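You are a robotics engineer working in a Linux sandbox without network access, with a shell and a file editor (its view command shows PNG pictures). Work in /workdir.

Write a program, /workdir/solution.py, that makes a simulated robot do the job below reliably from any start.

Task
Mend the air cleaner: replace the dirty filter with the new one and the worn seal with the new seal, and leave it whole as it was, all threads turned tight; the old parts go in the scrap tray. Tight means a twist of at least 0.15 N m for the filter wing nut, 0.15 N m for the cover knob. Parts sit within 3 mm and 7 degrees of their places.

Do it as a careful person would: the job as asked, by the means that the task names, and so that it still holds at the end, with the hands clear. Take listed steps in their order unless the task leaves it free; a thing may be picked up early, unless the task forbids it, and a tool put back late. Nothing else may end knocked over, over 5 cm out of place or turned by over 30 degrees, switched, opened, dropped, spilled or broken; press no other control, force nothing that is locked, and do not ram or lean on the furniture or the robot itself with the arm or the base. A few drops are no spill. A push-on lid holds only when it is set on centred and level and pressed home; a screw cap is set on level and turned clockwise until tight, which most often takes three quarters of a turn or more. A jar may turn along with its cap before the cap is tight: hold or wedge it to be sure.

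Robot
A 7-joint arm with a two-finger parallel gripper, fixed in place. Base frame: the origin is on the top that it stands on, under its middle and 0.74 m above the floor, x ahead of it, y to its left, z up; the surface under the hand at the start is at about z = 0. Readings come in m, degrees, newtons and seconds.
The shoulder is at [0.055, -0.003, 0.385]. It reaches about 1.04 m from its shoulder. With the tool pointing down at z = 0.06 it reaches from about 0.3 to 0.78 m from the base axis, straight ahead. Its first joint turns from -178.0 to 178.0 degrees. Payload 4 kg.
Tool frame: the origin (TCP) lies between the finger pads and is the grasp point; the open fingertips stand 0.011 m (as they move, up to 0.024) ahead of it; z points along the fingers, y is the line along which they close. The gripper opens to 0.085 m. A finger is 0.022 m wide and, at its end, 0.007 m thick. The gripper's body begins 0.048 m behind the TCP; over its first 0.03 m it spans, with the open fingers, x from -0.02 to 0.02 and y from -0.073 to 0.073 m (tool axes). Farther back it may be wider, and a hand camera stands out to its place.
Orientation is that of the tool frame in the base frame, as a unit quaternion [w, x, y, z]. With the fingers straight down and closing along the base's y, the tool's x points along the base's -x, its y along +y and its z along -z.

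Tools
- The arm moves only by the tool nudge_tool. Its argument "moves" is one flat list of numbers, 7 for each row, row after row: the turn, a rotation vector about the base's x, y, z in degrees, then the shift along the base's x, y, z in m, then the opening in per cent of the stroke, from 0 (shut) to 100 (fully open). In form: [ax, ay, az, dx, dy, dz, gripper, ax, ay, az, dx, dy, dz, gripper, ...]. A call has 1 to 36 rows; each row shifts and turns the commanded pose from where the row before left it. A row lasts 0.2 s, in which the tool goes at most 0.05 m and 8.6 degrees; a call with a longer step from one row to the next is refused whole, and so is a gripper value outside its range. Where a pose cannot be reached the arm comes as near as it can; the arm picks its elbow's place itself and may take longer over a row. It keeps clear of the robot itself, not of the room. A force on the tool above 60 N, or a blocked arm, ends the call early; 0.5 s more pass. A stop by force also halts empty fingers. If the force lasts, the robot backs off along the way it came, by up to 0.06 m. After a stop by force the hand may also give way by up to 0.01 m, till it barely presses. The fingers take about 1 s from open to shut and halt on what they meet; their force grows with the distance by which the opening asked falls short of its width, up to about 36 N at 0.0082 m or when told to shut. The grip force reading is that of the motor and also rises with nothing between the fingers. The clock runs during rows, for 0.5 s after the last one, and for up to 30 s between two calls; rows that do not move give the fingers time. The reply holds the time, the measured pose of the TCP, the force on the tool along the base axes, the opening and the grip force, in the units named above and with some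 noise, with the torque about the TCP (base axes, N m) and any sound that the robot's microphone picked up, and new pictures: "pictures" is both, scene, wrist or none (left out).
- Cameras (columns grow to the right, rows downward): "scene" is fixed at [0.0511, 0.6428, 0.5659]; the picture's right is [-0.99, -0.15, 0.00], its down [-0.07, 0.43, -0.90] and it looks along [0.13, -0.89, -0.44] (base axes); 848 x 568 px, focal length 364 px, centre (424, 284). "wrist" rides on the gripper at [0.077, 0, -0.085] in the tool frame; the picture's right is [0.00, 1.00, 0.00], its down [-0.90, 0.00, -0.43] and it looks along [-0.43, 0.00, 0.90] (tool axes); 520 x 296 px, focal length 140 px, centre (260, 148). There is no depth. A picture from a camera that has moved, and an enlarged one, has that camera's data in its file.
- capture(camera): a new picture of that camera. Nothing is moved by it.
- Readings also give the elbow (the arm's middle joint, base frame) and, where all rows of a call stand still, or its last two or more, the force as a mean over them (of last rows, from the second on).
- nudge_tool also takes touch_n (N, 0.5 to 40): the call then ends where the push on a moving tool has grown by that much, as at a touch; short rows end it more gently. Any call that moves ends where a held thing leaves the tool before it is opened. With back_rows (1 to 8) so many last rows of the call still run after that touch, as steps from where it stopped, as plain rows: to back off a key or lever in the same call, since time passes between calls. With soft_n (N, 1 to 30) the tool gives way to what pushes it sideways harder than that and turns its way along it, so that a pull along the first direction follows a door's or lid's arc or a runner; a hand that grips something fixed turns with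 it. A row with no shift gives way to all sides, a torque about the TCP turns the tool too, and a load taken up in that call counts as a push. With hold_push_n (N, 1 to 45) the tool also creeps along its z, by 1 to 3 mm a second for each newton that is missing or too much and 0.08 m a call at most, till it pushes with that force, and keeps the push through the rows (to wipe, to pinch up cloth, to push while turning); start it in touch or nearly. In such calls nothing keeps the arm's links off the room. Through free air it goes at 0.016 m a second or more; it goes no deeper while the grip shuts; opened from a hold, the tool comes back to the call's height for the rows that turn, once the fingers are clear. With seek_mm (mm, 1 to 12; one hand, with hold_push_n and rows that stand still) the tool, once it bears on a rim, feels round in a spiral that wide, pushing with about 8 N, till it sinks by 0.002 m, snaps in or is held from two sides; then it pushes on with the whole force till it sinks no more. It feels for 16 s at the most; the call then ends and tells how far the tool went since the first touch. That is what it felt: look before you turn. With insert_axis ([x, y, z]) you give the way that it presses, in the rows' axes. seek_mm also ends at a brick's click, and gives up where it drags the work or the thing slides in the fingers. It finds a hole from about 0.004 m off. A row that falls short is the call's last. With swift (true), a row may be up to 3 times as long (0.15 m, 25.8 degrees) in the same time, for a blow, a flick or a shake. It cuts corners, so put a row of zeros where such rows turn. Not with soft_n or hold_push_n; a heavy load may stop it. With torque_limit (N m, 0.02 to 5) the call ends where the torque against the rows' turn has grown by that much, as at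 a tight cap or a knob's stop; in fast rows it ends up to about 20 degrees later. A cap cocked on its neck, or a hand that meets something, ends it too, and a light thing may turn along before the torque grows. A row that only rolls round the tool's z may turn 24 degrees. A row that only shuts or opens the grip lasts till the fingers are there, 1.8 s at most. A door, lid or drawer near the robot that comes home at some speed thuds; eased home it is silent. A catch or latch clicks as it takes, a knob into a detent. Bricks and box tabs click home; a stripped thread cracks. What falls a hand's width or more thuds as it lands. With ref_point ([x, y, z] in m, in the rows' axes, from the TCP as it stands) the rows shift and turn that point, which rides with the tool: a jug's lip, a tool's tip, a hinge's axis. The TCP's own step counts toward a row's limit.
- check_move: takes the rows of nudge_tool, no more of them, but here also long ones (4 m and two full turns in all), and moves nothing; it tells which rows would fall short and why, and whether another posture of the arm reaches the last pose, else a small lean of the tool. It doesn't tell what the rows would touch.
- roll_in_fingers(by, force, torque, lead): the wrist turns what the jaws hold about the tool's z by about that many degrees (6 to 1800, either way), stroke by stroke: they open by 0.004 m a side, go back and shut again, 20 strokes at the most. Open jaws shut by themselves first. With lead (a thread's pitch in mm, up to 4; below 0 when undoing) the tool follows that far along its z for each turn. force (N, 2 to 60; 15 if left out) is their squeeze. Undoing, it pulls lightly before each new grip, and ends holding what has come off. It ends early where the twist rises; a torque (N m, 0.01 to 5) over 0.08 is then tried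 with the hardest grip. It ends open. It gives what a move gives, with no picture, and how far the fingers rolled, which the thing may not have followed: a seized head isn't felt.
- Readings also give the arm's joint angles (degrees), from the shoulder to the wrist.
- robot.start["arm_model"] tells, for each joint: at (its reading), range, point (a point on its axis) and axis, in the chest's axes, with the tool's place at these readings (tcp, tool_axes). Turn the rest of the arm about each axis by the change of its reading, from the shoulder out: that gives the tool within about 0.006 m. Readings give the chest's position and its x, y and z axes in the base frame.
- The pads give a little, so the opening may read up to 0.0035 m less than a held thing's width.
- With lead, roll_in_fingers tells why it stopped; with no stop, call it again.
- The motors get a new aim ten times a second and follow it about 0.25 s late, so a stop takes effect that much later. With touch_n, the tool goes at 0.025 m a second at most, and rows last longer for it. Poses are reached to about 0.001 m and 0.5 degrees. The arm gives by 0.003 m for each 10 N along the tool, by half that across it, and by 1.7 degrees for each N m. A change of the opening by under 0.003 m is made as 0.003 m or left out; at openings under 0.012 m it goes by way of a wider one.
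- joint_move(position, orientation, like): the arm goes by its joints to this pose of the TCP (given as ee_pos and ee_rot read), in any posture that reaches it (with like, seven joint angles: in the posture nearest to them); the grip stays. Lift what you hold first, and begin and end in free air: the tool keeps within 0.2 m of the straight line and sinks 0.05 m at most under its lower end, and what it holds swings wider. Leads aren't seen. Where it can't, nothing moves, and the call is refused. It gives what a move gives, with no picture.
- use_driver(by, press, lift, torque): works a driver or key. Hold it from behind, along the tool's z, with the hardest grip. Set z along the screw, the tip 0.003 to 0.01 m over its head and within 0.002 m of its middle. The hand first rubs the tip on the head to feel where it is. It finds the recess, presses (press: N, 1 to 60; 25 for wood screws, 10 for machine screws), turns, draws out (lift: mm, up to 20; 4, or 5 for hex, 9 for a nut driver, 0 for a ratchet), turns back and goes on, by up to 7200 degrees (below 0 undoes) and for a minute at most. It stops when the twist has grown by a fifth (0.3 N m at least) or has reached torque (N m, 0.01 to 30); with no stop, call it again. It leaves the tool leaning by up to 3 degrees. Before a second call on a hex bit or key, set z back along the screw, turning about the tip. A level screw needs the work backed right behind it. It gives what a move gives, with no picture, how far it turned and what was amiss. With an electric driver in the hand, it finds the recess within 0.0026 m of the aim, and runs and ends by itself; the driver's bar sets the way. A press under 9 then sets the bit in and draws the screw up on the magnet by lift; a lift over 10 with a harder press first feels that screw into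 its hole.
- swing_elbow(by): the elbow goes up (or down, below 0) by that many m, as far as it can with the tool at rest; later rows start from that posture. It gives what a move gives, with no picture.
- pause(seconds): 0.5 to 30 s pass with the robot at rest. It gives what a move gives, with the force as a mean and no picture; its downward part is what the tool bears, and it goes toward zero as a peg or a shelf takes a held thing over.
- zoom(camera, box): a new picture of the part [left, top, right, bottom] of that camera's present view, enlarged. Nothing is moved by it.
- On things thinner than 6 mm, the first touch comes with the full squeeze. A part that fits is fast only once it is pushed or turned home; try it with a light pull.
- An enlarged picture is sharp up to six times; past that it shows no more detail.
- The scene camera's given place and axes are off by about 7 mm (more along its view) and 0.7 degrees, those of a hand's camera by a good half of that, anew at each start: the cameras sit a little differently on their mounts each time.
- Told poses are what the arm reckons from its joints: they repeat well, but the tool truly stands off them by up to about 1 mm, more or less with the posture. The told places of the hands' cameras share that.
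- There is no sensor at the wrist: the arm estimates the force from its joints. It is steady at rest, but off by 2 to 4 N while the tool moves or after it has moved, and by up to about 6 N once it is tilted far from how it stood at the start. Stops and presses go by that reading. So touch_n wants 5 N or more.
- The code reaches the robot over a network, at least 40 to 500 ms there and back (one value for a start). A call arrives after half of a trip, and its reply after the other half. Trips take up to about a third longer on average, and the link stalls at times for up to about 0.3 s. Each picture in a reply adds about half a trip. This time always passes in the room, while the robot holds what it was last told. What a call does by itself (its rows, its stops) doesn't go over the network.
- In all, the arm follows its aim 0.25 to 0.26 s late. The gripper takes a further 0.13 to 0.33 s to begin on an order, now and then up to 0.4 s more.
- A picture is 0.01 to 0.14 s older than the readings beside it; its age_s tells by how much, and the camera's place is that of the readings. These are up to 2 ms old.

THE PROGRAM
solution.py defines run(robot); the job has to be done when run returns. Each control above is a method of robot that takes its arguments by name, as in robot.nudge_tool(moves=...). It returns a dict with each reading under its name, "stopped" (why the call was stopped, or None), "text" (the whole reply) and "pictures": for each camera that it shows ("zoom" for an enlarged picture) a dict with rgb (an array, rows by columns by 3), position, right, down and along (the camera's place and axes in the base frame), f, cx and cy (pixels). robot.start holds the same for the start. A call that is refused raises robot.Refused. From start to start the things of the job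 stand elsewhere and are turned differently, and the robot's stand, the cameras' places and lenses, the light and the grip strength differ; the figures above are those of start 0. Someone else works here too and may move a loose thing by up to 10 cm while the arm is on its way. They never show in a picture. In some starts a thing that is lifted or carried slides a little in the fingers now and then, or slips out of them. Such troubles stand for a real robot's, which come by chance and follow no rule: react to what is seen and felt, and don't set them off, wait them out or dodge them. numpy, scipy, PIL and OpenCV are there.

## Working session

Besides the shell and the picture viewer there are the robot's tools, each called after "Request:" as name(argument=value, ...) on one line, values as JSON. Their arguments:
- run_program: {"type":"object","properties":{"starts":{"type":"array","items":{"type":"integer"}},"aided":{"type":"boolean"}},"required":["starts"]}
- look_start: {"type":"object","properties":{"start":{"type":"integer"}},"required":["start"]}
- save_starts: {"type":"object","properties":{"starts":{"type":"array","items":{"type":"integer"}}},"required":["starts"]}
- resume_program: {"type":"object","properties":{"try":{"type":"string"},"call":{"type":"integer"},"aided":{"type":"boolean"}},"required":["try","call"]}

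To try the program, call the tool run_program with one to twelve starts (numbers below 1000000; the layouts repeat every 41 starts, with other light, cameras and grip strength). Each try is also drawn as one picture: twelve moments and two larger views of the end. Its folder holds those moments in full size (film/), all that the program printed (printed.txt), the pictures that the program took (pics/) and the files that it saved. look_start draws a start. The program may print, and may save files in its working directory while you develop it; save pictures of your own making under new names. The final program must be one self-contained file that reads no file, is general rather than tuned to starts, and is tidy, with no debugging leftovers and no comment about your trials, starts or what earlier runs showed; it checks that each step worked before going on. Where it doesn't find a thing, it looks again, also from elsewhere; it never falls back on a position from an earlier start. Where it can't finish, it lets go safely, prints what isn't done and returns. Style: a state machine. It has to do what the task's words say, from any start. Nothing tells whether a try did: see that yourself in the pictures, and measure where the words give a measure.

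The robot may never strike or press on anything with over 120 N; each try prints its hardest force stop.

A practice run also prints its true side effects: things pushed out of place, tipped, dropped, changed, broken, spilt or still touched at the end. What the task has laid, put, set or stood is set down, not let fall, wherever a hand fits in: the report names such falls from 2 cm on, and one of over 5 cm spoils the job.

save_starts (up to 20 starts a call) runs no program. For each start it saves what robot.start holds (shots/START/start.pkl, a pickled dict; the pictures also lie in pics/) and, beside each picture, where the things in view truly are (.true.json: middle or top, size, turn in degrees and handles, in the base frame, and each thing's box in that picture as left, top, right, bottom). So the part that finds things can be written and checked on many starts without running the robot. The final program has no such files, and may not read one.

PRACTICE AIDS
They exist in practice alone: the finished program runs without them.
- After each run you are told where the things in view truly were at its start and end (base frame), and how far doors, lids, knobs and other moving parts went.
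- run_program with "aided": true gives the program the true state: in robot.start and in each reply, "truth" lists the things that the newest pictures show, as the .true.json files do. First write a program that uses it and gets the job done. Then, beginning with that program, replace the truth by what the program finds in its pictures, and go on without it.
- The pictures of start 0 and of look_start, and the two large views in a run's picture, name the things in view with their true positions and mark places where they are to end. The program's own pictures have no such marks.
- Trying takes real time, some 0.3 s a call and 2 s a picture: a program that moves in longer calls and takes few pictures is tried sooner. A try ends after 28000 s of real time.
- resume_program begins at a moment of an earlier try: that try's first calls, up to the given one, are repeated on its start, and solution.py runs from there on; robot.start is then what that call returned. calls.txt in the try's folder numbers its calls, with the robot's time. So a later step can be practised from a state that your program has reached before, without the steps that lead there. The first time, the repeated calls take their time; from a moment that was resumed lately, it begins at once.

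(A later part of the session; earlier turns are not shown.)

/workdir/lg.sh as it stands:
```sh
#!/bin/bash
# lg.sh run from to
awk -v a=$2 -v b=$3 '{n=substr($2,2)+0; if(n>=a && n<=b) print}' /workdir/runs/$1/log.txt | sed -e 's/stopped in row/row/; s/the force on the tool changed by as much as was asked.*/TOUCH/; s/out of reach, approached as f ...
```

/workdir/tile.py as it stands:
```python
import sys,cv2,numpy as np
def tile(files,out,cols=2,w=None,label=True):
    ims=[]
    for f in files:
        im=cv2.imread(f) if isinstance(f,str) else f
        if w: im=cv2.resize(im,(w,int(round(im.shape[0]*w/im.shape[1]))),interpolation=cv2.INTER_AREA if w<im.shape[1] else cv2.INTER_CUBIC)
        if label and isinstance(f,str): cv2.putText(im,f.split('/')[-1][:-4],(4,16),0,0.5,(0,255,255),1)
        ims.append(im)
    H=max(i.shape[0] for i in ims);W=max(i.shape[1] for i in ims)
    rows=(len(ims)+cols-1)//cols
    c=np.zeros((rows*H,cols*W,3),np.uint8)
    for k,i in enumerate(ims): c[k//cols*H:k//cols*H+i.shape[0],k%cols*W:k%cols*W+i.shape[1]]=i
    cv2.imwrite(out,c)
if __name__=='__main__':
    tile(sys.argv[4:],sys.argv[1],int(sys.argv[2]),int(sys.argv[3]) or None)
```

View /workdir/runs/025_start7/film.png

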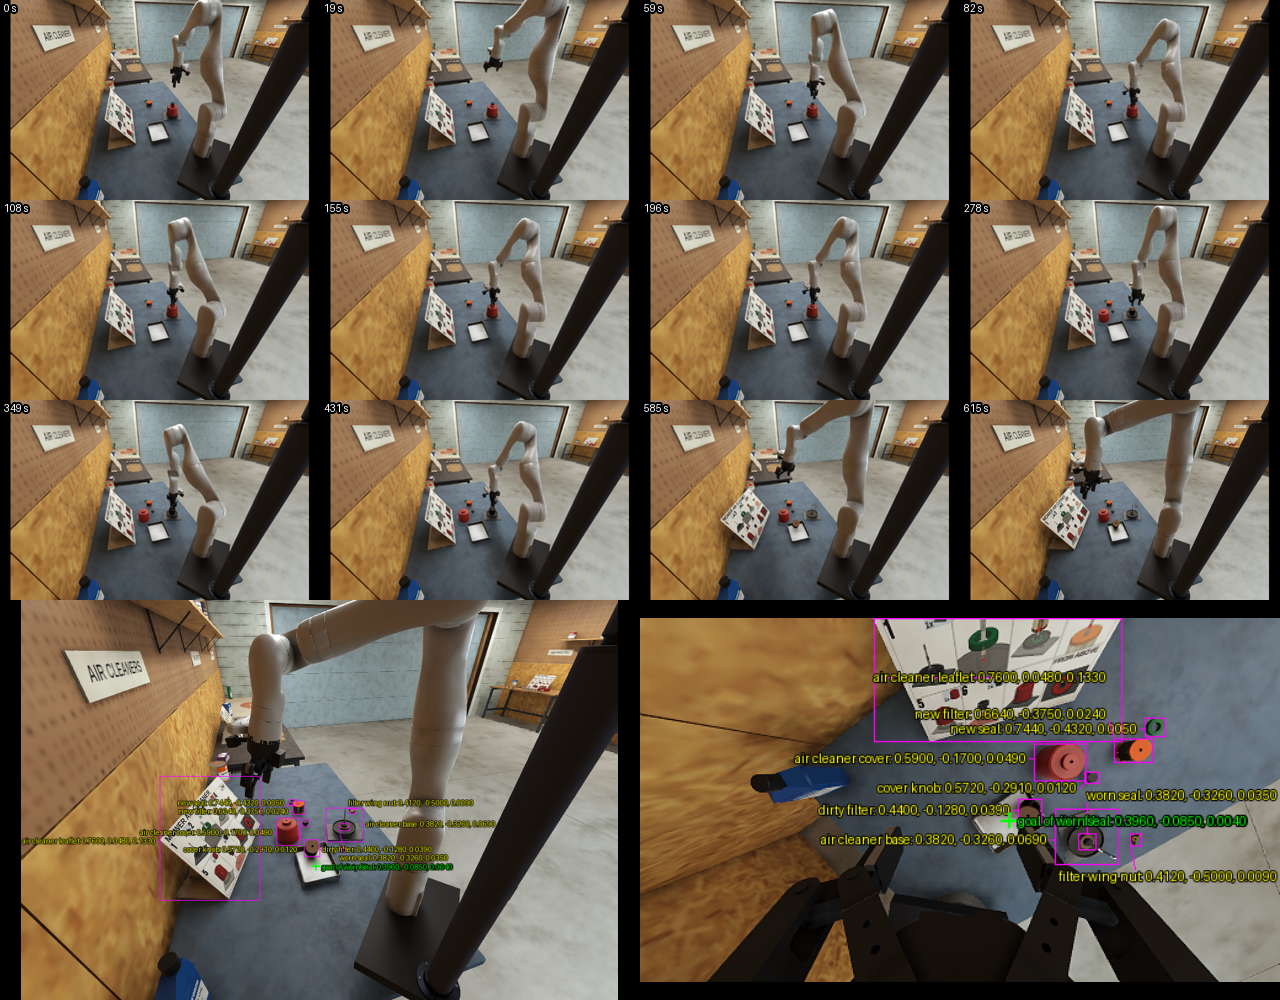

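```bash
cd /workdir; for s in 2 5 7 11 15 20; do grep "M tray" runs/025_start$s/log.txt | head -4; ls runs/025_start$s/pics/*wrist.png | tail -n +7 | xargs -n1 basename | tr '\n' ' '; echo; done
```

```text
  35.9 #24  M tray [358.0 -50.0 0.0] yaw 135 score 0.95
 455.8 #228  M tray [362.0 -50.0 0.0] yaw 135 score 0.99
119_wrist.png 152_wrist.png 239_wrist.png 268_wrist.png 315_wrist.png 319_wrist.png 322_wrist.png 325_wrist.png 327_wrist.png 336_wrist.png 339_wrist.png 341_wrist.png 344_wrist.png 347_wrist.png 350_wrist.png 353_wrist.png 
  51.9 #30  M tray [358.0 -114.0 0.0] yaw 135 score 0.97
 517.2 #232  M tray [362.0 -118.0 0.0] yaw 135 score 0.97
 568.3 #260  M tray [362.0 -118.0 0.0] yaw 135 score 0.98
125_wrist.png 158_wrist.png 243_wrist.png 275_wrist.png 305_wrist.png 330_wrist.png 334_wrist.png 337_wrist.png 340_wrist.png 342_wrist.png 360_wrist.png 363_wrist.png 366_wrist.png 369_wrist.png 371_wrist.png 373_wrist.png 376_wrist.png 392_wrist.png 396_wrist.png 400_wrist.png 403_wrist.png 406_wrist.png 423_wrist.png 428_wrist.png 431_wrist.png 433_wrist.png 436_wrist.png 439_wrist.png 442_wrist.png 454_wrist.png 458_wrist.png 460_wrist.png 463_wrist.png 465_wrist.png 480_wrist.png 484_wrist.png 488_wrist.png 490_wrist.png 492_wrist.png 496_wrist.png 499_wrist.png 510_wrist.png 514_wrist.png 517_wrist.png 520_wrist.png 523_wrist.png 538_wrist.png 541_wrist.png 544_wrist.png 547_wrist.png 553_wrist.png 557_wrist.png 561_wrist.png 573_wrist.png 577_wrist.png 579_wrist.png 581_wrist.png 583_wrist.png 600_wrist.png 604_wrist.png 606_wrist.png 608_wrist.png 610_wrist.png 614_wrist.png 617_wrist.png 
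  44.6 #30  M tray [398.0 -82.0 0.0] yaw 135 score 0.95
 487.4 #240  M tray [578.0 110.0 0.0] yaw 51 score 0.97
 521.4 #256  M tray [394.0 -90.0 0.0] yaw 135 score 0.80
124_wrist.png 160_wrist.png 251_wrist.png 283_wrist.png 300_wrist.png 322_wrist.png 339_wrist.png 342_wrist.png 346_wrist.png 349_wrist.png 
  53.1 #28  M tray [398.0 -82.0 0.0] yaw 135 score 0.96
 560.0 #229  M tray [398.0 -86.0 0.0] yaw 135 score 0.97
 620.2 #260  M tray [398.0 -86.0 0.0] yaw 135 score 0.97
121_wrist.png 153_wrist.png 241_wrist.png 273_wrist.png 306_wrist.png 
  42.0 #28  M tray [190.0 222.0 0.0] yaw 0 score 0.97
 482.6 #232  M tray [194.0 222.0 0.0] yaw 0 score 0.95
 534.7 #264  M tray [194.0 222.0 0.0] yaw 0 score 0.95
122_wrist.png 155_wrist.png 242_wrist.png 274_wrist.png 308_wrist.png 332_wrist.png 336_wrist.png 338_wrist.png 341_wrist.png 343_wrist.png 360_wrist.png 364_wrist.png 367_wrist.png 370_wrist.png 373_wrist.png 376_wrist.png 380_wrist.png 391_wrist.png 395_wrist.png 397_wrist.png 399_wrist.png 402_wrist.png 412_wrist.png 414_wrist.png 417_wrist.png 419_wrist.png 423_wrist.png 426_wrist.png 430_wrist.png 441_wrist.png 445_wrist.png 448_wrist.png 452_wrist.png 454_wrist.png 464_wrist.png 467_wrist.png 470_wrist.png 473_wrist.png 477_wrist.png 482_wrist.png 485_wrist.png 495_wrist.png 499_wrist.png 502_wrist.png 505_wrist.png 509_wrist.png 526_wrist.png 528_wrist.png 531_wrist.png 533_wrist.png 537_wrist.png 541_wrist.png 545_wrist.png 555_wrist.png 559_wrist.png 561_wrist.png 564_wrist.png 567_wrist.png 583_wrist.png 586_wrist.png 589_wrist.png 592_wrist.png 595_wrist.png 598_wrist.png 603_wrist.png 
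  43.0 #27  M tray [318.0 -10.0 0.0] yaw 135 score 0.95
 489.3 #230  M tray [326.0 -14.0 0.0] yaw 135 score 0.97
 544.5 #261  M tray [326.0 -14.0 0.0] yaw 135 score 0.98
122_wrist.png 154_wrist.png 241_wrist.png 273_wrist.png 306_wrist.png 
```

```bash
cd /workdir; python tile.py view/a.jpg 3 520 runs/025_start2/pics/239_wrist.png runs/025_start5/pics/243_wrist.png runs/025_start5/pics/275_wrist.png runs/025_start7/pics/251_wrist.png runs/025_start11/pics/241_wrist.png runs/025_start11/pics/273_wrist.png runs/025_start15/pics/242_wrist.png runs/025_start15/pics/274_wrist.png runs/025_start20/pics/273_wrist.png runs/025_start5/m0272* runs/025_start15/m0275* runs/025_start7/m0246*
```

```text
(no output)
```

View /workdir/view/a.jpg

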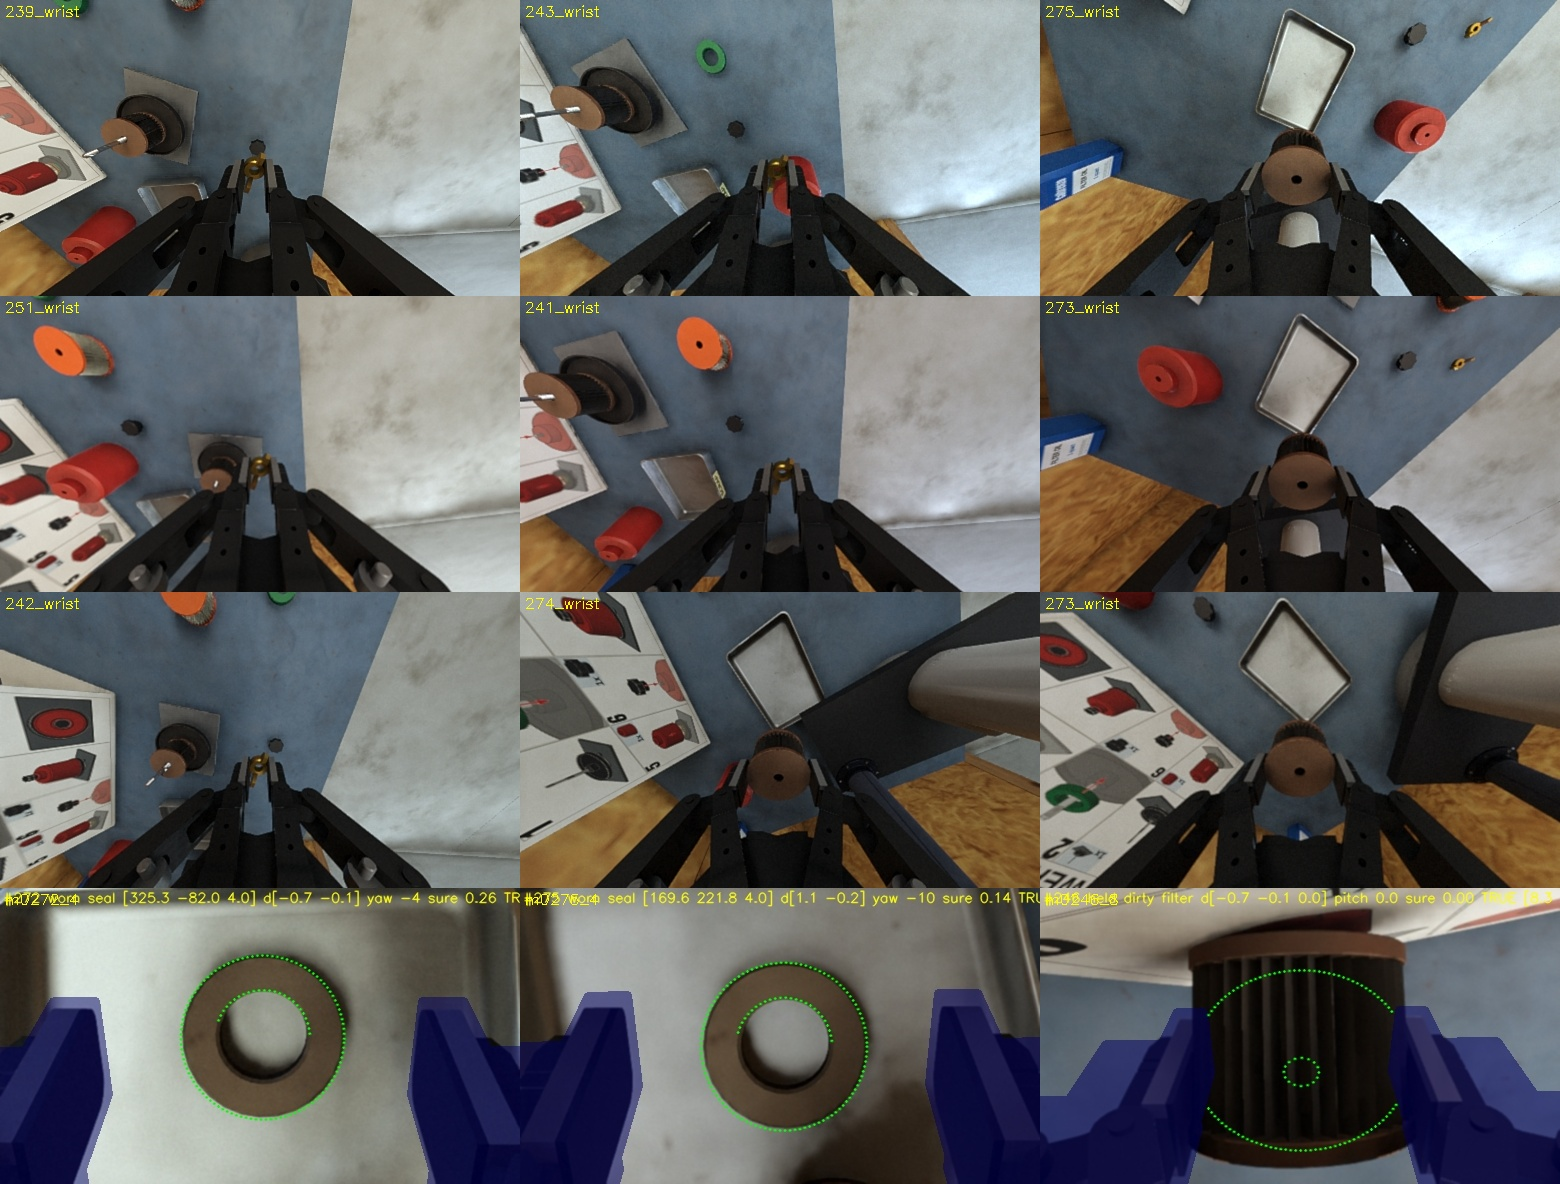

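```bash
cd /workdir; ./lg.sh 025_start20 274 345
```

```text
 566.4 #274 . nudge 5 [315.1 -3.7 185.1] yaw -43.9 lean -29.6 F [1.5, 0.7, -0.6] T 0.12 w 71.3 ff 0 j3,7 -6 -19 
 570.7 #275 . nudge 18 [769.2 -412.4 184.7] yaw -30.3 lean 29.8 F [-1.9, 0.4, -0.9] T 0.01 w 71.3 ff 0 j3,7 0 0 
 572.4 #276 . nudge 5 [769.4 -412.8 84.8] yaw -30.3 lean 29.9 F [-2.4, -0.5, -2.3] T 0.02 w 71.3 ff 0 j3,7 0 0 
 573.7 #277 . nudge 3 [769.0 -412.5 84.3] yaw -30.3 lean 29.8 F [-2.6, -0.4, -2.6] T -0.07 w 71.3 ff 0 j3,7 0 0 
 573.7 #278 M new seal [772.9 -412.6 0.0] d[-0.2 2.0] yaw 6 sure 0.72 TRUE [1.1 0.6 0.0] tilt 0
 575.8 #279 . nudge 5 [769.5 -410.0 42.0] yaw -30.3 lean 29.8 F [-1.4, -0.8, -1.7] T 0.1 w 71.3 ff 0 j3,7 0 0 
 577.1 #280 . nudge 3 [769.2 -410.9 42.8] yaw -30.3 lean 29.8 F [-1.4, -0.3, -2.1] T 0.0 w 71.3 ff 0 j3,7 0 0 
 579.0 #281 . nudge 6 {'tn': 6} [768.9 -410.8 26.8] yaw -30.3 lean 29.8 F [-1.6, -0.7, 0.4] T 0.06 w 71.3 ff 0 j3,7 0 0 
 581.2 #282 . nudge 1 [768.9 -410.8 27.2] yaw -30.3 lean 29.8 F [-1.8, -0.5, 0.6] T -0.03 w 43.2 ff 7 j3,7 0 0 
 583.0 #283 . nudge 5 [768.3 -410.7 47.3] yaw -30.3 lean 29.8 F [-2.3, -0.5, -2.4] T 0.04 w 43.2 ff 7 j3,7 0 0 
 583.0 #284 M held new seal d[-2.3 -0.2 3.8] pitch 0.3 sure 0.56 TRUE [2.1 -1.3 1.2] tilt 0
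 583.0 #284 STATE fit new seal
 583.0 #285 P [350.6 -251.7 205.3] rel 0 lean 0 cost 0.00
 586.4 #286 . nudge 10 [768.6 -410.7 206.0] yaw -30.3 lean 29.8 F [-2.8, 0.6, -3.6] T -0.04 w 43.2 ff 7 j3,7 0 0 
 592.1 #287 . nudge 25 [350.4 -252.0 205.2] yaw -41.0 lean -0.1 F [0.3, 1.0, -1.1] T -0.23 w 43.2 ff 7 j3,7 0 0 
 592.1 #288 M base [400.2 -295.5 0.0] d[-1.0 0.1] yaw -0 sure 0.85 TRUE [0.8 0.5 0.5] tilt 0
 592.1 #289 P [396.2 -293.9 60.8] rel 15 lean 30 cost 0.03
 595.0 #290 . nudge 8 [395.8 -293.7 206.1] yaw -26.0 lean 29.7 F [-3.1, 0.5, -0.6] T -0.05 w 43.2 ff 7 j3,7 -23 22 
 596.3 #291 . nudge 3 [396.3 -293.7 196.4] yaw -25.9 lean 29.7 F [-3.0, 0.2, 0.5] T 0.12 w 43.2 ff 7 j3,7 -22 22 
 596.3 #292 M held new seal d[-0.6 -0.2 0.5] pitch -0.1 sure 0.56 TRUE [3.3 -0.7 -2.7] tilt 0
 598.5 #293 . nudge 5 [396.5 -294.2 172.5] yaw -25.9 lean 29.7 F [-1.8, -0.3, -0.8] T 0.16 w 43.2 ff 6 j3,7 -20 23 
 606.2 #294 . nudge 35 {'tn': 6} [396.3 -294.6 76.0] yaw -25.9 lean 29.7 F [-2.8, -0.5, -1.0] T -0.06 w 45.9 ff 14 j3,7 -15 25 
 608.1 #295 . nudge 6 {'tn': 5} [396.6 -294.2 72.7] yaw -26.0 lean 29.6 F [-2.6, -0.8, 1.9] T 0.07 w 45.9 ff 14 j3,7 -15 25 
 611.2 #296 . nudge 12 {'tn': 12} [397.3 -294.0 66.5] yaw -25.8 lean 30.0 F [-2.1, 1.8, 9.9] T 0.16 w 45.9 ff 14 j3,7 -15 25 
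 613.0 #297 . nudge 1 [397.2 -293.9 66.3] yaw -25.7 lean 30.0 F [-2.3, -0.5, -0.5] T 0.14 w 60.4 ff 0 j3,7 -15 25 
 613.0 #297 STATE press new seal
 614.7 #298 . nudge 5 [396.1 -294.2 87.0] yaw -25.8 lean 30.0 F [-2.5, -1.1, -2.5] T -0.08 w 60.4 ff 0 j3,7 -15 25 
 616.0 #299 . nudge 3 [397.8 -295.0 84.1] yaw -25.7 lean 29.9 F [-2.7, -0.9, -1.2] T -0.1 w 60.4 ff 0 j3,7 -15 25 
 617.5 #300 . nudge 1 [397.9 -295.2 84.4] yaw -25.8 lean 29.5 F [-2.1, -1.1, -1.1] T 0.17 w 31.4 ff 0 j3,7 -15 25 
 622.6 #301 . nudge 36 {'tn': 25} [398.3 -294.7 75.6] yaw -25.6 lean 29.9 F [-2.0, -1.2, -0.2] T -0.01 w 31.4 ff 0 j3,7 -15 25 row 22: TOUCH
 624.0 #302 . nudge 3 [398.2 -294.4 79.0] yaw -26.1 lean 29.8 F [-2.0, -1.2, -1.6] T 0.04 w 31.4 ff 0 j3,7 -15 24 
 625.3 #303 . nudge 3 [398.1 -294.7 80.2] yaw -26.2 lean 29.4 F [-1.9, -0.9, -2.3] T -0.09 w 31.4 ff 0 j3,7 -15 24 
 627.8 #304 . nudge 21 {'tn': 5} [398.0 -294.7 75.9] yaw -26.2 lean 29.3 F [-2.5, -0.7, -0.5] T 0.11 w 31.4 ff 0 j3,7 -15 24 row 9: TOUCH
 632.8 #305 . nudge 28 {'tn': 40} [396.9 -294.4 75.1] yaw -26.1 lean 30.1 F [-2.5, -0.2, 1.7] T -0.1 w 30.7 ff 0 j3,7 -14 24 row 21: TOUCH
 634.1 #306 . nudge 3 [397.1 -294.8 79.2] yaw -25.7 lean 29.5 F [-2.0, -1.4, -3.0] T 0.09 w 30.7 ff 0 j3,7 -15 24 
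 635.4 #307 . nudge 3 [398.4 -295.0 78.9] yaw -25.7 lean 29.5 F [-2.4, -0.9, -2.3] T -0.05 w 30.4 ff 0 j3,7 -15 24 
 638.1 #308 . nudge 21 {'tn': 5} [398.1 -295.3 74.9] yaw -25.7 lean 29.5 F [-2.0, 0.2, -0.5] T 0.0 w 30.4 ff 0 j3,7 -15 24 row 10: TOUCH
 638.1 #308 SETBACK press Setback the new seal does not go home
 638.1 #308 STATE recover new seal
 639.8 #309 . nudge 1 [398.1 -295.3 74.8] yaw -25.7 lean 29.5 F [-1.8, 0.0, -1.3] T -0.02 w 66.3 ff 0 j3,7 -15 24 
 642.2 #310 . nudge 8 [398.0 -295.1 185.8] yaw -25.7 lean 29.5 F [-3.4, 0.1, -1.4] T 0.02 w 66.3 ff 0 j3,7 -21 19 
 642.2 #310 STATE choose new seal
 642.2 #310 STATE press new seal
 643.9 #311 . nudge 5 [398.4 -295.3 211.0] yaw -25.6 lean 29.5 F [-3.3, 0.8, -2.6] T -0.09 w 66.3 ff 0 j3,7 -24 18 
 647.6 #312 . nudge 15 [398.3 -294.1 83.7] yaw -25.6 lean 29.5 F [-2.8, -0.4, -0.9] T 0.21 w 66.3 ff 0 j3,7 -14 22 
 649.1 #313 . nudge 1 [398.2 -294.3 83.8] yaw -25.8 lean 29.5 F [-3.3, -1.5, -1.4] T 0.17 w 31.7 ff 0 j3,7 -14 22 
 654.5 #314 . nudge 20 {'tn': 25} [398.0 -294.1 74.4] yaw -25.6 lean 30.0 F [-6.1, 3.4, 16.2] T -0.12 w 31.7 ff 2 j3,7 -14 24 
 658.3 #315 . nudge 20 {'tn': 25} [397.7 -294.8 73.8] yaw -25.7 lean 30.0 F [-3.2, 0.6, 0.2] T 0.01 w 31.4 ff 0 j3,7 -14 24 row 15: TOUCH
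 659.6 #316 . nudge 3 [399.5 -294.0 79.5] yaw -25.6 lean 29.0 F [-2.1, 0.5, -3.1] T -0.12 w 31.4 ff 0 j3,7 -15 23 
 660.9 #317 . nudge 3 [398.6 -294.0 79.2] yaw -25.6 lean 29.4 F [-2.2, 0.1, -2.1] T -0.07 w 31.4 ff 0 j3,7 -15 24 
 663.6 #318 . nudge 20 {'tn': 5} [398.5 -294.4 73.7] yaw -25.7 lean 29.3 F [-2.8, 0.2, -1.1] T -0.03 w 31.4 ff 0 j3,7 -14 24 row 10: TOUCH
 668.6 #319 . nudge 26 {'tn': 40} [397.8 -294.9 73.0] yaw -25.9 lean 29.6 F [-4.2, -0.1, 0.2] T -0.1 w 31.4 ff 0 j3,7 -14 23 row 22: TOUCH
 670.0 #320 . nudge 3 [398.6 -294.0 79.4] yaw -25.9 lean 29.7 F [-3.5, 0.3, -3.0] T 0.03 w 31.4 ff 0 j3,7 -14 23 
 671.3 #321 . nudge 3 [398.6 -293.8 79.3] yaw -25.9 lean 29.7 F [-3.5, 0.2, -2.9] T 0.06 w 31.4 ff 0 j3,7 -14 23 
 674.2 #322 . nudge 21 {'tn': 5} [398.2 -294.4 73.1] yaw -25.9 lean 29.6 F [-3.4, 0.5, -0.5] T -0.07 w 31.4 ff 0 j3,7 -14 23 row 11: TOUCH
 674.2 #322 SETBACK press Setback the new seal does not go home
 674.2 #322 STATE recover new seal
 676.0 #323 . nudge 1 [398.2 -294.3 73.1] yaw -25.9 lean 29.6 F [-3.4, 0.3, -1.2] T -0.06 w 66.0 ff 0 j3,7 -14 23 
 678.3 #324 . nudge 8 [398.2 -294.3 185.6] yaw -25.9 lean 29.7 F [-2.7, 0.9, -2.0] T -0.14 w 66.0 ff 0 j3,7 -21 18 
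 678.3 #324 STATE choose new seal
 678.3 #324 STATE press new seal
 680.0 #325 . nudge 5 [398.8 -294.7 210.7] yaw -25.9 lean 29.6 F [-2.4, 0.8, -1.3] T -0.04 w 66.0 ff 0 j3,7 -24 18 
 683.7 #326 . nudge 15 [398.4 -294.2 83.4] yaw -25.8 lean 29.5 F [-2.8, 1.1, -0.8] T -0.16 w 66.0 ff 0 j3,7 -13 21 
 685.0 #327 . nudge 3 [398.8 -294.4 84.1] yaw -25.9 lean 29.5 F [-2.8, 0.7, -1.1] T -0.22 w 66.0 ff 0 j3,7 -13 21 
 686.5 #328 . nudge 1 [398.8 -294.3 84.1] yaw -25.9 lean 29.5 F [-2.8, 0.7, -1.1] T -0.23 w 31.4 ff 0 j3,7 -13 21 
 691.2 #329 . nudge 20 {'tn': 25} [398.7 -294.6 72.7] yaw -25.9 lean 29.7 F [-4.3, 1.5, 11.2] T -0.07 w 31.4 ff 0 j3,7 -14 24 
 694.8 #330 . nudge 20 {'tn': 25} [398.2 -295.0 72.2] yaw -26.0 lean 29.8 F [-2.9, 0.0, 2.0] T -0.05 w 31.4 ff 0 j3,7 -14 24 row 14: TOUCH
 696.1 #331 . nudge 3 [398.7 -294.1 79.5] yaw -25.8 lean 29.3 F [-2.0, 0.5, -3.1] T -0.01 w 31.4 ff 0 j3,7 -14 23 
 697.4 #332 . nudge 3 [397.8 -294.9 79.1] yaw -25.9 lean 29.3 F [-2.4, 0.1, -2.0] T -0.09 w 31.4 ff 0 j3,7 -15 23 
 700.5 #333 . nudge 20 {'tn': 5} [398.9 -294.9 72.0] yaw -25.9 lean 29.5 F [-1.9, -0.4, 0.0] T 0.3 w 31.4 ff 0 j3,7 -14 23 row 12: TOUCH
 705.7 #334 . nudge 25 {'tn': 40} [398.4 -295.1 70.7] yaw -25.8 lean 29.8 F [-2.1, 0.6, -0.5] T -0.11 w 31.4 ff 0 j3,7 -14 23 row 22: TOUCH
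 707.0 #335 . nudge 3 [397.9 -293.6 79.9] yaw -25.8 lean 29.2 F [-2.1, -0.6, -2.0] T 0.11 w 31.4 ff 0 j3,7 -14 23 
 708.3 #336 . nudge 3 [397.4 -294.6 79.4] yaw -25.8 lean 29.3 F [-2.2, -0.6, -1.5] T 0.19 w 31.4 ff 0 j3,7 -14 23 
 711.7 #337 . nudge 20 {'tn': 5} [397.6 -294.4 70.7] yaw -25.8 lean 29.3 F [-2.7, -1.1, -0.9] T -0.12 w 31.4 ff 0 j3,7 -14 23 row 13: TOUCH
 711.7 #337 SETBACK press Setback the new seal does not go home
 711.7 #337 STATE recover new seal
 713.4 #338 . nudge 1 [397.6 -294.3 70.7] yaw -25.8 lean 29.3 F [-2.6, -1.1, -1.5] T -0.14 w 66.0 ff 0 j3,7 -14 23 
 715.7 #339 . nudge 8 [397.9 -294.2 185.8] yaw -25.8 lean 29.3 F [-1.9, 0.0, -1.7] T -0.22 w 66.0 ff 0 j3,7 -20 18 
 715.7 #339 STATE choose new seal
 715.7 #339 STATE press new seal
 717.4 #340 . nudge 5 [398.2 -294.9 211.2] yaw -25.8 lean 29.3 F [-1.6, -0.2, -1.8] T 0.03 w 66.0 ff 0 j3,7 -24 17 
 721.1 #341 . nudge 15 [398.8 -294.5 84.1] yaw -25.8 lean 29.3 F [-1.6, 0.4, -1.1] T -0.1 w 66.0 ff 0 j3,7 -13 21 
 722.8 #342 . nudge 1 [398.7 -294.3 83.9] yaw -25.8 lean 29.3 F [-1.7, 0.6, -1.2] T -0.13 w 31.4 ff 0 j3,7 -13 21 
 727.5 #343 . nudge 20 {'tn': 25} [398.3 -294.9 70.6] yaw -25.8 lean 29.4 F [-3.7, 0.8, 5.8] T 0.03 w 31.4 ff 0 j3,7 -13 21 
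 732.1 #344 . nudge 20 {'tn': 25} [397.6 -294.6 65.5] yaw -25.6 lean 29.7 F [-4.2, 1.3, 0.9] T -0.03 w 31.4 ff 0 j3,7 -13 22 row 19: TOUCH
 733.7 #345 . nudge 4 [399.4 -294.7 79.2] yaw -26.1 lean 28.9 F [-2.3, 1.3, -1.8] T -0.11 w 31.4 ff 0 j3,7 -13 21 
```

```bash
cd /workdir; ./lg.sh 025_start20 346 460 | cut -c1-150
```

```text
 735.0 #346 . nudge 3 [399.4 -294.7 80.1] yaw -26.0 lean 29.5 F [-2.8, 1.1, -2.0] T -0.21 w 31.4 ff 0 j3,7 -13 21 
 739.7 #347 . nudge 21 {'tn': 5} [398.4 -294.8 65.6] yaw -26.0 lean 29.4 F [-2.3, -0.1, -1.1] T 0.02 w 31.4 ff 0 j3,7 -12 21 row 20: TOUCH
 739.7 #347 STATE check new seal
 742.2 #348 . nudge 9 [398.3 -295.1 191.2] yaw -26.1 lean 29.6 F [-3.6, 0.5, -2.6] T -0.14 w 31.4 ff 0 j3,7 -20 16 
 742.2 #349 P [349.6 -251.6 188.6] rel 0 lean 0 cost 0.00
 744.6 #350 . nudge 7 [350.4 -251.6 190.9] yaw -41.2 lean -0.3 F [-0.5, -0.5, -1.2] T -0.15 w 31.4 ff 0 j3,7 0 0 
 745.9 #351 . nudge 3 [350.2 -251.6 188.2] yaw -41.1 lean -0.3 F [-0.8, 0.5, -0.7] T 0.0 w 31.4 ff 0 j3,7 0 0 
 747.2 #352 . nudge 3 [350.2 -251.6 188.3] yaw -41.1 lean -0.3 F [-0.9, 0.5, -0.6] T -0.01 w 31.4 ff 0 j3,7 0 0 
 747.2 #353 M base [400.3 -295.9 0.0] d[0.1 -0.3] yaw 0 sure 0.91 TRUE [1.7 0.9 0.5] tilt 0
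 747.2 #353 M new seal [400.8 -296.6 30.0] d[0.6 -0.7] yaw 17 sure 0.79 TRUE [1.2 0.6 0.0] tilt 0
 747.2 #353 STATE choose new filter
 747.2 #353 STATE pick_up new filter
 749.4 #354 . nudge 1 [350.2 -251.6 188.2] yaw -41.1 lean -0.3 F [-0.8, 0.6, -0.6] T -0.01 w 83.5 ff 0 j3,7 0 0 
 749.4 #355 P [856.6 -319.3 56.3] rel 0 lean 35 cost 0.01
 753.9 #356 . nudge 16 [856.6 -319.5 180.2] yaw -21.8 lean 34.6 F [-2.8, 0.4, -1.4] T -0.05 w 83.5 ff 0 j3,7 -1 0 
 755.5 #357 . nudge 4 [856.7 -319.5 119.8] yaw -21.7 lean 34.8 F [-1.5, -0.4, -0.9] T 0.04 w 83.5 ff 0 j3,7 -1 0 
 756.8 #358 . nudge 3 [856.8 -319.5 120.4] yaw -21.7 lean 34.8 F [-1.5, -0.4, -1.0] T 0.03 w 83.5 ff 0 j3,7 -1 0 
 756.8 #359 M new filter [868.8 -320.9 0.0] d[7.2 0.5] yaw 4 sure 0.91 TRUE [1.2 0.9 0.0] tilt 0
 758.9 #360 . nudge 5 [864.0 -318.9 78.6] yaw -21.7 lean 34.8 F [-1.2, -0.7, -0.9] T 0.28 w 83.5 ff 0 j3,7 -1 -1 
 761.0 #361 . nudge 7 {'tn': 6} [864.1 -319.2 56.1] yaw -21.7 lean 34.8 F [-1.4, 0.4, -1.4] T 0.0 w 83.5 ff 0 j3,7 -1 -1 
 763.3 #362 . nudge 1 [864.2 -318.9 56.7] yaw -21.7 lean 34.7 F [-1.2, 0.4, -1.6] T -0.11 w 58.1 ff 29 j3,7 -1 -1 
 765.1 #363 . nudge 5 [863.8 -318.9 76.3] yaw -21.7 lean 34.7 F [-3.1, 0.5, -1.6] T -0.26 w 58.1 ff 29 j3,7 -1 -1 
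 765.1 #364 M held new filter d[0.5 -0.1 0.0] pitch 0.0 sure 0.96 TRUE [1.8 -1.3 0.6] tilt 0
 765.1 #364 STATE fit new filter
 765.1 #365 P [349.7 -251.9 230.9] rel 0 lean 0 cost 0.00
 768.5 #366 . nudge 10 [864.0 -319.0 230.8] yaw -21.7 lean 34.7 F [-1.4, -0.1, -2.0] T -0.03 w 58.1 ff 30 j3,7 -1 0 
 775.2 #367 . nudge 30 [350.1 -251.7 231.0] yaw -41.0 lean -0.1 F [0.7, 0.2, -2.0] T 0.17 w 58.1 ff 30 j3,7 1 0 
 775.2 #368 M base [400.6 -295.9 0.0] d[0.3 -0.0] yaw -0 sure 0.96 TRUE [1.4 0.9 0.5] tilt 0
 775.2 #369 P [394.8 -294.9 96.0] rel 30 lean 35 cost 0.06
 778.6 #370 . nudge 10 [395.0 -295.5 231.2] yaw -11.0 lean 35.0 F [-2.1, -0.4, -1.7] T -0.11 w 58.1 ff 29 j3,7 -47 56 
 779.9 #371 . nudge 3 [395.1 -295.4 220.9] yaw -11.0 lean 35.0 F [-2.4, -0.3, -1.6] T -0.07 w 58.1 ff 29 j3,7 -46 56 
 784.6 #372 . swing 0 {'by': 0.3} [395.2 -295.2 222.0] yaw -11.0 lean 35.1 F [-2.3, -0.8, -1.9] T 0.09 w 58.1 ff 30 j3,7 -22 -40 oor 
 786.0 #373 . nudge 3 [395.0 -295.2 220.9] yaw -11.0 lean 35.0 F [-2.9, -0.2, -2.4] T 0.09 w 58.1 ff 30 j3,7 -22 -40 
 786.0 #374 M held new filter d[0.0 0.0 0.0] pitch 0.0 sure 0.94 TRUE [1.2 0.0 1.4] tilt 0
 788.1 #375 . nudge 5 [394.9 -294.9 196.3] yaw -11.0 lean 35.0 F [-2.9, -0.3, -0.4] T 0.08 w 58.1 ff 29 j3,7 -16 -24 
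 789.4 #376 . nudge 3 [394.7 -294.9 196.5] yaw -11.0 lean 35.0 F [-2.9, -0.3, -0.7] T 0.06 w 58.1 ff 30 j3,7 -16 -24 
 797.3 #377 . nudge 36 {'tn': 6} [394.5 -294.7 98.1] yaw -11.0 lean 35.0 F [-2.2, 0.1, -0.3] T -0.17 w 58.1 ff 30 j3,7 0 1 
 799.2 #378 . nudge 7 {'tn': 5} [394.7 -294.5 96.8] yaw -11.0 lean 35.0 F [-2.3, 0.6, 0.8] T -0.15 w 58.1 ff 30 j3,7 0 1 row 6: TOUCH
 800.6 #379 . nudge 1 [394.7 -294.5 96.7] yaw -11.0 lean 35.0 F [-2.3, 0.5, 0.2] T -0.15 w 72.9 ff 0 j3,7 0 1 
 800.6 #379 STATE check new filter
 802.7 #380 . nudge 7 [394.0 -295.8 184.6] yaw -11.1 lean 35.0 F [-2.6, 1.1, -2.6] T -0.09 w 72.9 ff 0 j3,7 -13 -18 
 802.7 #381 P [350.0 -251.9 180.7] rel 0 lean 0 cost 0.00
 805.6 #382 . nudge 9 [349.5 -251.8 184.5] yaw -40.9 lean 0.0 F [-0.8, -0.8, -0.6] T -0.04 w 72.9 ff 0 j3,7 -46 -39 
 806.9 #383 . nudge 3 [349.7 -252.4 180.2] yaw -40.9 lean 0.0 F [-1.0, -1.0, 0.2] T -0.13 w 72.9 ff 0 j3,7 -45 -39 
 809.2 #384 . swing 0 {'by': 0.3} [349.7 -252.5 180.4] yaw -40.9 lean 0.0 F [-2.0, 0.2, -1.5] T 0.06 w 72.9 ff 0 j3,7 -5 -4 oor 
 810.5 #385 . nudge 3 [350.1 -251.6 180.1] yaw -40.9 lean 0.0 F [-1.8, 0.2, -1.6] T 0.0 w 72.9 ff 0 j3,7 -5 -4 
 810.5 #386 M base [400.6 -295.9 0.0] d[0.0 0.0] yaw -0 sure 0.85 TRUE [1.4 0.9 0.5] tilt 0
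 810.5 #386 M new filter [400.0 -296.3 40.0] d[-0.6 -0.4] yaw 0 sure 0.93 TRUE [1.0 0.3 0.0] tilt 0
 810.5 #386 STATE choose wing nut
 810.5 #386 STATE pick_up wing nut
 812.5 #387 . nudge 1 [350.0 -251.6 181.1] yaw -40.9 lean 0.0 F [-1.8, 0.8, -1.9] T -0.09 w 53.5 ff 0 j3,7 -5 -4 
 812.5 #388 P [419.2 -490.7 26.1] rel 38 lean 0 cost 0.36
 814.1 #389 . nudge 3 [350.1 -251.6 185.1] yaw -40.9 lean 0.0 F [-1.9, 1.7, -2.7] T -0.22 w 53.5 ff 0 j3,7 -5 -4 
 816.6 #390 . nudge 9 [419.7 -490.2 185.0] yaw -16.1 lean -0.2 F [-0.5, 1.8, -1.2] T 0.05 w 53.5 ff 0 j3,7 -10 31 
 818.5 #391 . nudge 5 [419.4 -490.0 91.3] yaw -16.1 lean -0.2 F [1.1, 0.6, 1.0] T -0.07 w 53.5 ff 0 j3,7 -9 30 
 818.5 #392 M wing nut [419.3 -490.6 0.0] d[0.0 0.1] yaw -16 sure 0.71 TRUE [1.7 0.6 0.5] tilt 0
 820.7 #393 . nudge 5 [419.3 -490.3 48.7] yaw -16.1 lean -0.2 F [0.6, 0.5, 1.0] T -0.17 w 53.5 ff 0 j3,7 -8 30 
 822.0 #394 . nudge 3 [419.2 -490.6 50.4] yaw -15.6 lean -0.1 F [-0.1, 1.0, -0.1] T -0.1 w 53.5 ff 0 j3,7 -9 31 
 824.1 #395 . nudge 7 {'tn': 6} [419.4 -490.4 26.4] yaw -15.6 lean -0.1 F [-1.0, 0.6, 0.8] T -0.02 w 53.5 ff 0 j3,7 -9 30 
 825.8 #396 . nudge 1 [419.4 -490.5 26.5] yaw -15.6 lean -0.1 F [-1.0, 0.5, 0.9] T -0.01 w 18.8 ff 30 j3,7 -9 30 
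 827.5 #397 . nudge 5 [420.1 -490.4 46.5] yaw -15.6 lean -0.1 F [-0.2, 1.1, -2.3] T -0.14 w 18.8 ff 29 j3,7 -10 30 
 827.5 #398 M held wing nut d[0.7 -0.2 0.0] pitch 0.0 sure 0.96 TRUE [2.2 -0.8 -0.3] tilt 0
 827.5 #398 STATE fit wing nut
 827.5 #399 P [350.0 -251.9 191.1] rel 0 lean 0 cost 0.00
 830.9 #400 . nudge 10 [419.2 -490.6 191.7] yaw -15.6 lean -0.1 F [0.0, 0.6, -0.6] T -0.22 w 18.8 ff 30 j3,7 -11 32 
 834.8 #401 . nudge 16 [350.1 -251.9 191.9] yaw -40.9 lean 0.1 F [0.7, 1.2, -0.8] T -0.04 w 18.8 ff 30 j3,7 -5 -4 
 836.1 #402 . nudge 3 [350.1 -251.7 191.6] yaw -40.9 lean 0.1 F [0.7, 1.2, -0.8] T -0.04 w 18.8 ff 29 j3,7 -5 -4 
 836.1 #403 M base [400.5 -296.1 0.0] d[-0.1 -0.2] yaw 0 sure 0.82 TRUE [1.5 1.1 0.5] tilt 0
 840.7 #404 . nudge 17 [400.2 -297.2 191.2] yaw 49.0 lean 0.1 F [-1.8, 1.5, -0.1] T -0.08 w 18.8 ff 30 j3,7 -30 67 
 840.7 #405 M held wing nut d[0.0 -0.0 0.0] pitch 0.0 sure 0.91 TRUE [2.0 0.3 -0.4] tilt 0
 842.8 #406 . nudge 5 [400.4 -296.9 166.7] yaw 49.0 lean 0.0 F [0.6, 1.4, -1.3] T -0.14 w 18.8 ff 29 j3,7 -28 65 
 846.9 #407 . nudge 17 {'tn': 6} [400.2 -296.4 123.5] yaw 49.0 lean 0.1 F [-0.3, 1.0, -0.8] T 0.06 w 18.8 ff 30 j3,7 -25 63 
 848.5 #408 . nudge 7 {'tn': 5} [400.5 -296.3 121.6] yaw 49.0 lean 0.1 F [-0.6, 0.7, 0.5] T 0.02 w 18.8 ff 30 j3,7 -25 63 row 4: TOUCH
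 848.5 #408 STATE tighten wing nut
 855.3 #409 . nudge 26 {'torque_limit': 0.3} [402.1 -294.6 120.7] yaw -130.8 lean -0.4 F [0.5, 4.0, 2.5] T -0.1 w 18.8 ff 29 j3,7 22 -64 
 857.2 #410 . nudge 1 [402.1 -294.7 120.6] yaw -130.8 lean -0.4 F [-0.9, 0.1, -0.2] T -0.11 w 49.5 ff 0 j3,7 22 -64 
 860.5 #411 . nudge 13 [400.6 -296.2 120.1] yaw 49.4 lean -0.0 F [-0.6, 0.5, -0.8] T -0.16 w 49.5 ff 0 j3,7 -23 65 
 862.2 #412 . nudge 1 [400.5 -296.1 120.5] yaw 49.1 lean 0.0 F [-1.0, 1.4, -0.5] T 0.0 w 18.8 ff 30 j3,7 -22 65 
 865.7 #413 . nudge 14 {'torque_limit': 0.3} [402.1 -294.5 119.6] yaw -131.0 lean -0.4 F [-0.1, 4.8, -0.6] T -0.07 w 18.8 ff 30 j3,7 23 -64 
 867.2 #414 . nudge 1 [401.0 -296.3 119.8] yaw -131.1 lean -0.3 F [-0.2, 1.5, -0.3] T -0.11 w 48.8 ff 0 j3,7 23 -63 
 870.5 #415 . nudge 13 [401.5 -295.8 119.6] yaw 49.2 lean -0.1 F [0.0, 0.0, -0.8] T -0.02 w 48.8 ff 0 j3,7 -23 64 
 872.3 #416 . nudge 1 [401.2 -295.6 119.7] yaw 49.0 lean -0.1 F [-1.0, 0.4, -0.3] T -0.02 w 18.8 ff 30 j3,7 -23 64 
 875.8 #417 . nudge 14 {'torque_limit': 0.3} [401.3 -295.4 118.7] yaw -131.0 lean -0.3 F [-0.2, 3.3, 0.5] T -0.07 w 18.8 ff 30 j3,7 23 -63 
 877.3 #418 . nudge 1 [401.5 -296.1 119.3] yaw -131.0 lean -0.3 F [0.1, 0.5, 0.5] T 0.12 w 48.8 ff 0 j3,7 23 -63 
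 880.6 #419 . nudge 13 [401.6 -296.0 118.3] yaw 49.4 lean -0.3 F [-0.4, 0.8, -0.6] T -0.05 w 48.8 ff 0 j3,7 -22 65 
 882.3 #420 . nudge 1 [401.1 -295.7 118.7] yaw 49.2 lean -0.2 F [-1.0, 1.5, 0.0] T -0.12 w 18.8 ff 30 j3,7 -22 64 
 885.8 #421 . nudge 14 {'torque_limit': 0.3} [401.4 -294.9 118.3] yaw -131.3 lean -0.2 F [-0.2, 2.6, -0.4] T -0.1 w 18.8 ff 30 j3,7 23 -64 
 887.4 #422 . nudge 1 [401.1 -296.0 118.0] yaw -130.9 lean -0.2 F [-0.4, 0.9, -0.9] T -0.09 w 48.8 ff 0 j3,7 23 -63 
 890.7 #423 . nudge 13 [401.6 -295.6 118.6] yaw 49.2 lean -0.4 F [0.6, 0.6, 0.5] T -0.2 w 48.8 ff 0 j3,7 -23 63 
 892.4 #424 . nudge 1 [401.5 -295.4 118.4] yaw 49.0 lean -0.3 F [0.4, 0.5, 0.7] T -0.19 w 18.8 ff 30 j3,7 -23 63 
 897.9 #425 . nudge 14 {'torque_limit': 0.3} [401.5 -295.5 117.9] yaw -131.0 lean -0.0 F [-0.7, 0.1, -0.3] T -0.04 w 18.8 ff 30 j3,7 24 -63 
 899.4 #426 . nudge 1 [401.5 -295.4 117.9] yaw -130.8 lean -0.0 F [-0.5, 0.2, -0.7] T -0.03 w 48.8 ff 0 j3,7 24 -63 
 902.8 #427 . nudge 13 [401.9 -295.9 117.8] yaw 49.0 lean -0.1 F [0.4, 0.7, -1.1] T 0.07 w 48.8 ff 0 j3,7 -23 64 
 904.7 #428 . nudge 1 [400.9 -295.8 117.6] yaw 49.0 lean -0.1 F [0.1, 0.9, -1.1] T -0.04 w 18.8 ff 30 j3,7 -22 64 
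 908.2 #429 . nudge 14 {'torque_limit': 0.3} [401.8 -294.8 116.9] yaw -131.2 lean -0.2 F [-0.5, 4.3, 0.1] T -0.11 w 18.8 ff 30 j3,7 23 -64 
 909.7 #430 . nudge 1 [401.4 -296.1 116.9] yaw -130.7 lean -0.2 F [-0.8, 2.6, -0.5] T -0.03 w 48.8 ff 0 j3,7 22 -64 
 913.1 #431 . nudge 13 [401.4 -296.1 116.9] yaw 49.0 lean -0.2 F [0.0, -0.2, 0.4] T -0.18 w 48.8 ff 0 j3,7 -23 63 
 914.9 #432 . nudge 1 [401.2 -296.0 116.8] yaw 49.0 lean -0.2 F [-0.3, -0.1, 0.6] T -0.24 w 18.8 ff 30 j3,7 -23 63 
 920.4 #433 . nudge 14 {'torque_limit': 0.3} [401.6 -295.2 115.9] yaw -131.1 lean -0.2 F [-1.0, 2.3, 0.1] T -0.21 w 18.8 ff 30 j3,7 23 -63 
 921.7 #434 . nudge 1 [401.5 -296.0 116.1] yaw -131.0 lean -0.2 F [-0.6, 0.5, -1.1] T -0.12 w 48.8 ff 0 j3,7 23 -63 
 925.1 #435 . nudge 13 [402.1 -296.1 116.0] yaw 49.2 lean -0.0 F [-0.1, 0.9, -0.3] T 0.06 w 48.8 ff 0 j3,7 -23 64 
 926.8 #436 . nudge 1 [401.3 -295.9 116.3] yaw 49.2 lean -0.1 F [-1.3, 2.4, -0.1] T -0.05 w 18.8 ff 30 j3,7 -23 64 
 930.3 #437 . nudge 14 {'torque_limit': 0.3} [401.6 -295.1 115.6] yaw -130.7 lean -0.3 F [0.4, 2.8, -0.5] T -0.13 w 18.8 ff 30 j3,7 22 -64 
 931.8 #438 . nudge 1 [401.2 -296.0 115.5] yaw -131.0 lean -0.3 F [-0.1, 0.5, -1.1] T -0.08 w 48.8 ff 0 j3,7 22 -64 
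 935.2 #439 . nudge 13 [401.7 -295.8 115.8] yaw 49.1 lean 0.0 F [0.5, 0.5, -1.5] T 0.13 w 48.8 ff 0 j3,7 -22 64 
 937.0 #440 . nudge 1 [401.3 -295.3 115.7] yaw 49.3 lean 0.0 F [-0.6, 1.4, -0.9] T -0.03 w 18.8 ff 29 j3,7 -23 64 
 940.5 #441 . nudge 14 {'torque_limit': 0.3} [401.3 -295.4 115.1] yaw -131.0 lean -0.1 F [-0.6, 1.0, -0.3] T -0.13 w 18.8 ff 30 j3,7 22 -64 
 941.8 #442 . nudge 1 [401.3 -295.5 115.1] yaw -130.9 lean -0.1 F [-0.1, 0.8, -0.2] T -0.11 w 48.8 ff 0 j3,7 22 -64 
 945.1 #443 . nudge 13 [401.7 -296.3 115.1] yaw 49.3 lean -0.2 F [-0.9, 0.8, -1.2] T -0.13 w 48.8 ff 0 j3,7 -22 64 
 946.8 #444 . nudge 1 [401.2 -295.8 115.1] yaw 49.0 lean -0.1 F [-1.9, 1.5, -0.6] T -0.01 w 18.8 ff 30 j3,7 -22 64 
 950.3 #445 . nudge 14 {'torque_limit': 0.3} [401.5 -295.3 114.5] yaw -131.3 lean -0.2 F [0.2, 4.1, -0.5] T 0.0 w 18.8 ff 30 j3,7 23 -63 
 951.8 #446 . nudge 1 [401.0 -296.4 114.5] yaw -130.8 lean -0.2 F [-0.2, 1.0, -0.2] T 0.03 w 48.8 ff 0 j3,7 23 -63 
 955.1 #447 . nudge 13 [401.4 -296.2 114.6] yaw 49.4 lean -0.3 F [0.3, 0.6, -0.7] T -0.09 w 48.8 ff 0 j3,7 -23 63 
 956.7 #448 . nudge 1 [401.3 -296.0 114.7] yaw 49.2 lean -0.3 F [-0.3, 1.5, -0.4] T -0.16 w 18.8 ff 29 j3,7 -23 63 
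 965.8 #449 . nudge 26 {'torque_limit': 0.3} [401.3 -295.4 113.8] yaw -131.0 lean -0.4 F [1.1, 4.3, 1.1] T -0.26 w 18.8 ff 30 j3,7 23 -63 
 967.3 #450 . nudge 1 [401.6 -295.9 114.1] yaw -131.0 lean 0.0 F [0.5, 1.3, 0.8] T -0.07 w 48.8 ff 0 j3,7 23 -63 
 970.6 #451 . nudge 13 [401.3 -295.8 114.8] yaw 49.3 lean -0.3 F [-1.7, 1.3, -0.8] T -0.05 w 48.8 ff 0 j3,7 -22 64 
 972.1 #452 . nudge 1 [401.2 -295.6 114.6] yaw 49.2 lean -0.3 F [-1.5, 1.1, -0.5] T -0.03 w 18.8 ff 30 j3,7 -23 64 
 978.0 #453 . nudge 26 {'torque_limit': 0.3} [401.6 -295.3 113.8] yaw -131.0 lean -0.2 F [1.0, 4.6, 0.5] T -0.05 w 18.8 ff 29 j3,7 23 -63 
 979.6 #454 . nudge 1 [401.5 -295.8 114.0] yaw -131.1 lean -0.2 F [-1.8, 1.5, 0.0] T -0.22 w 49.5 ff 0 j3,7 23 -63 
 982.9 #455 . nudge 13 [401.2 -295.8 114.4] yaw 49.2 lean 0.0 F [-0.2, 0.6, -0.8] T -0.16 w 49.5 ff 0 j3,7 -23 63 
 984.4 #456 . nudge 1 [401.3 -295.9 114.2] yaw 49.1 lean 0.0 F [0.1, -0.1, -0.7] T -0.07 w 18.8 ff 30 j3,7 -23 63 
 986.8 #457 . nudge 26 {'torque_limit': 0.3} [401.5 -295.7 114.1] yaw 6.1 lean -0.1 F [-0.5, 0.8, 0.5] T -0.11 w 17.5 ff 30 j3,7 -12 32 row 8: the tor
 988.3 #458 . nudge 1 [401.5 -295.7 114.1] yaw 6.2 lean -0.1 F [-0.9, 0.8, 0.4] T -0.14 w 48.8 ff 0 j3,7 -12 32 
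 989.2 #459 . nudge 1 [401.5 -295.7 114.1] yaw 6.2 lean -0.1 F [-0.9, 0.8, 0.4] T -0.15 w 48.8 ff 0 j3,7 -12 32 
 991.0 #460 . nudge 1 [401.5 -295.7 114.1] yaw 6.3 lean -0.1 F [-0.9, 0.7, 0.4] T -0.1 w 17.5 ff 30 j3,7 -12 32 
```

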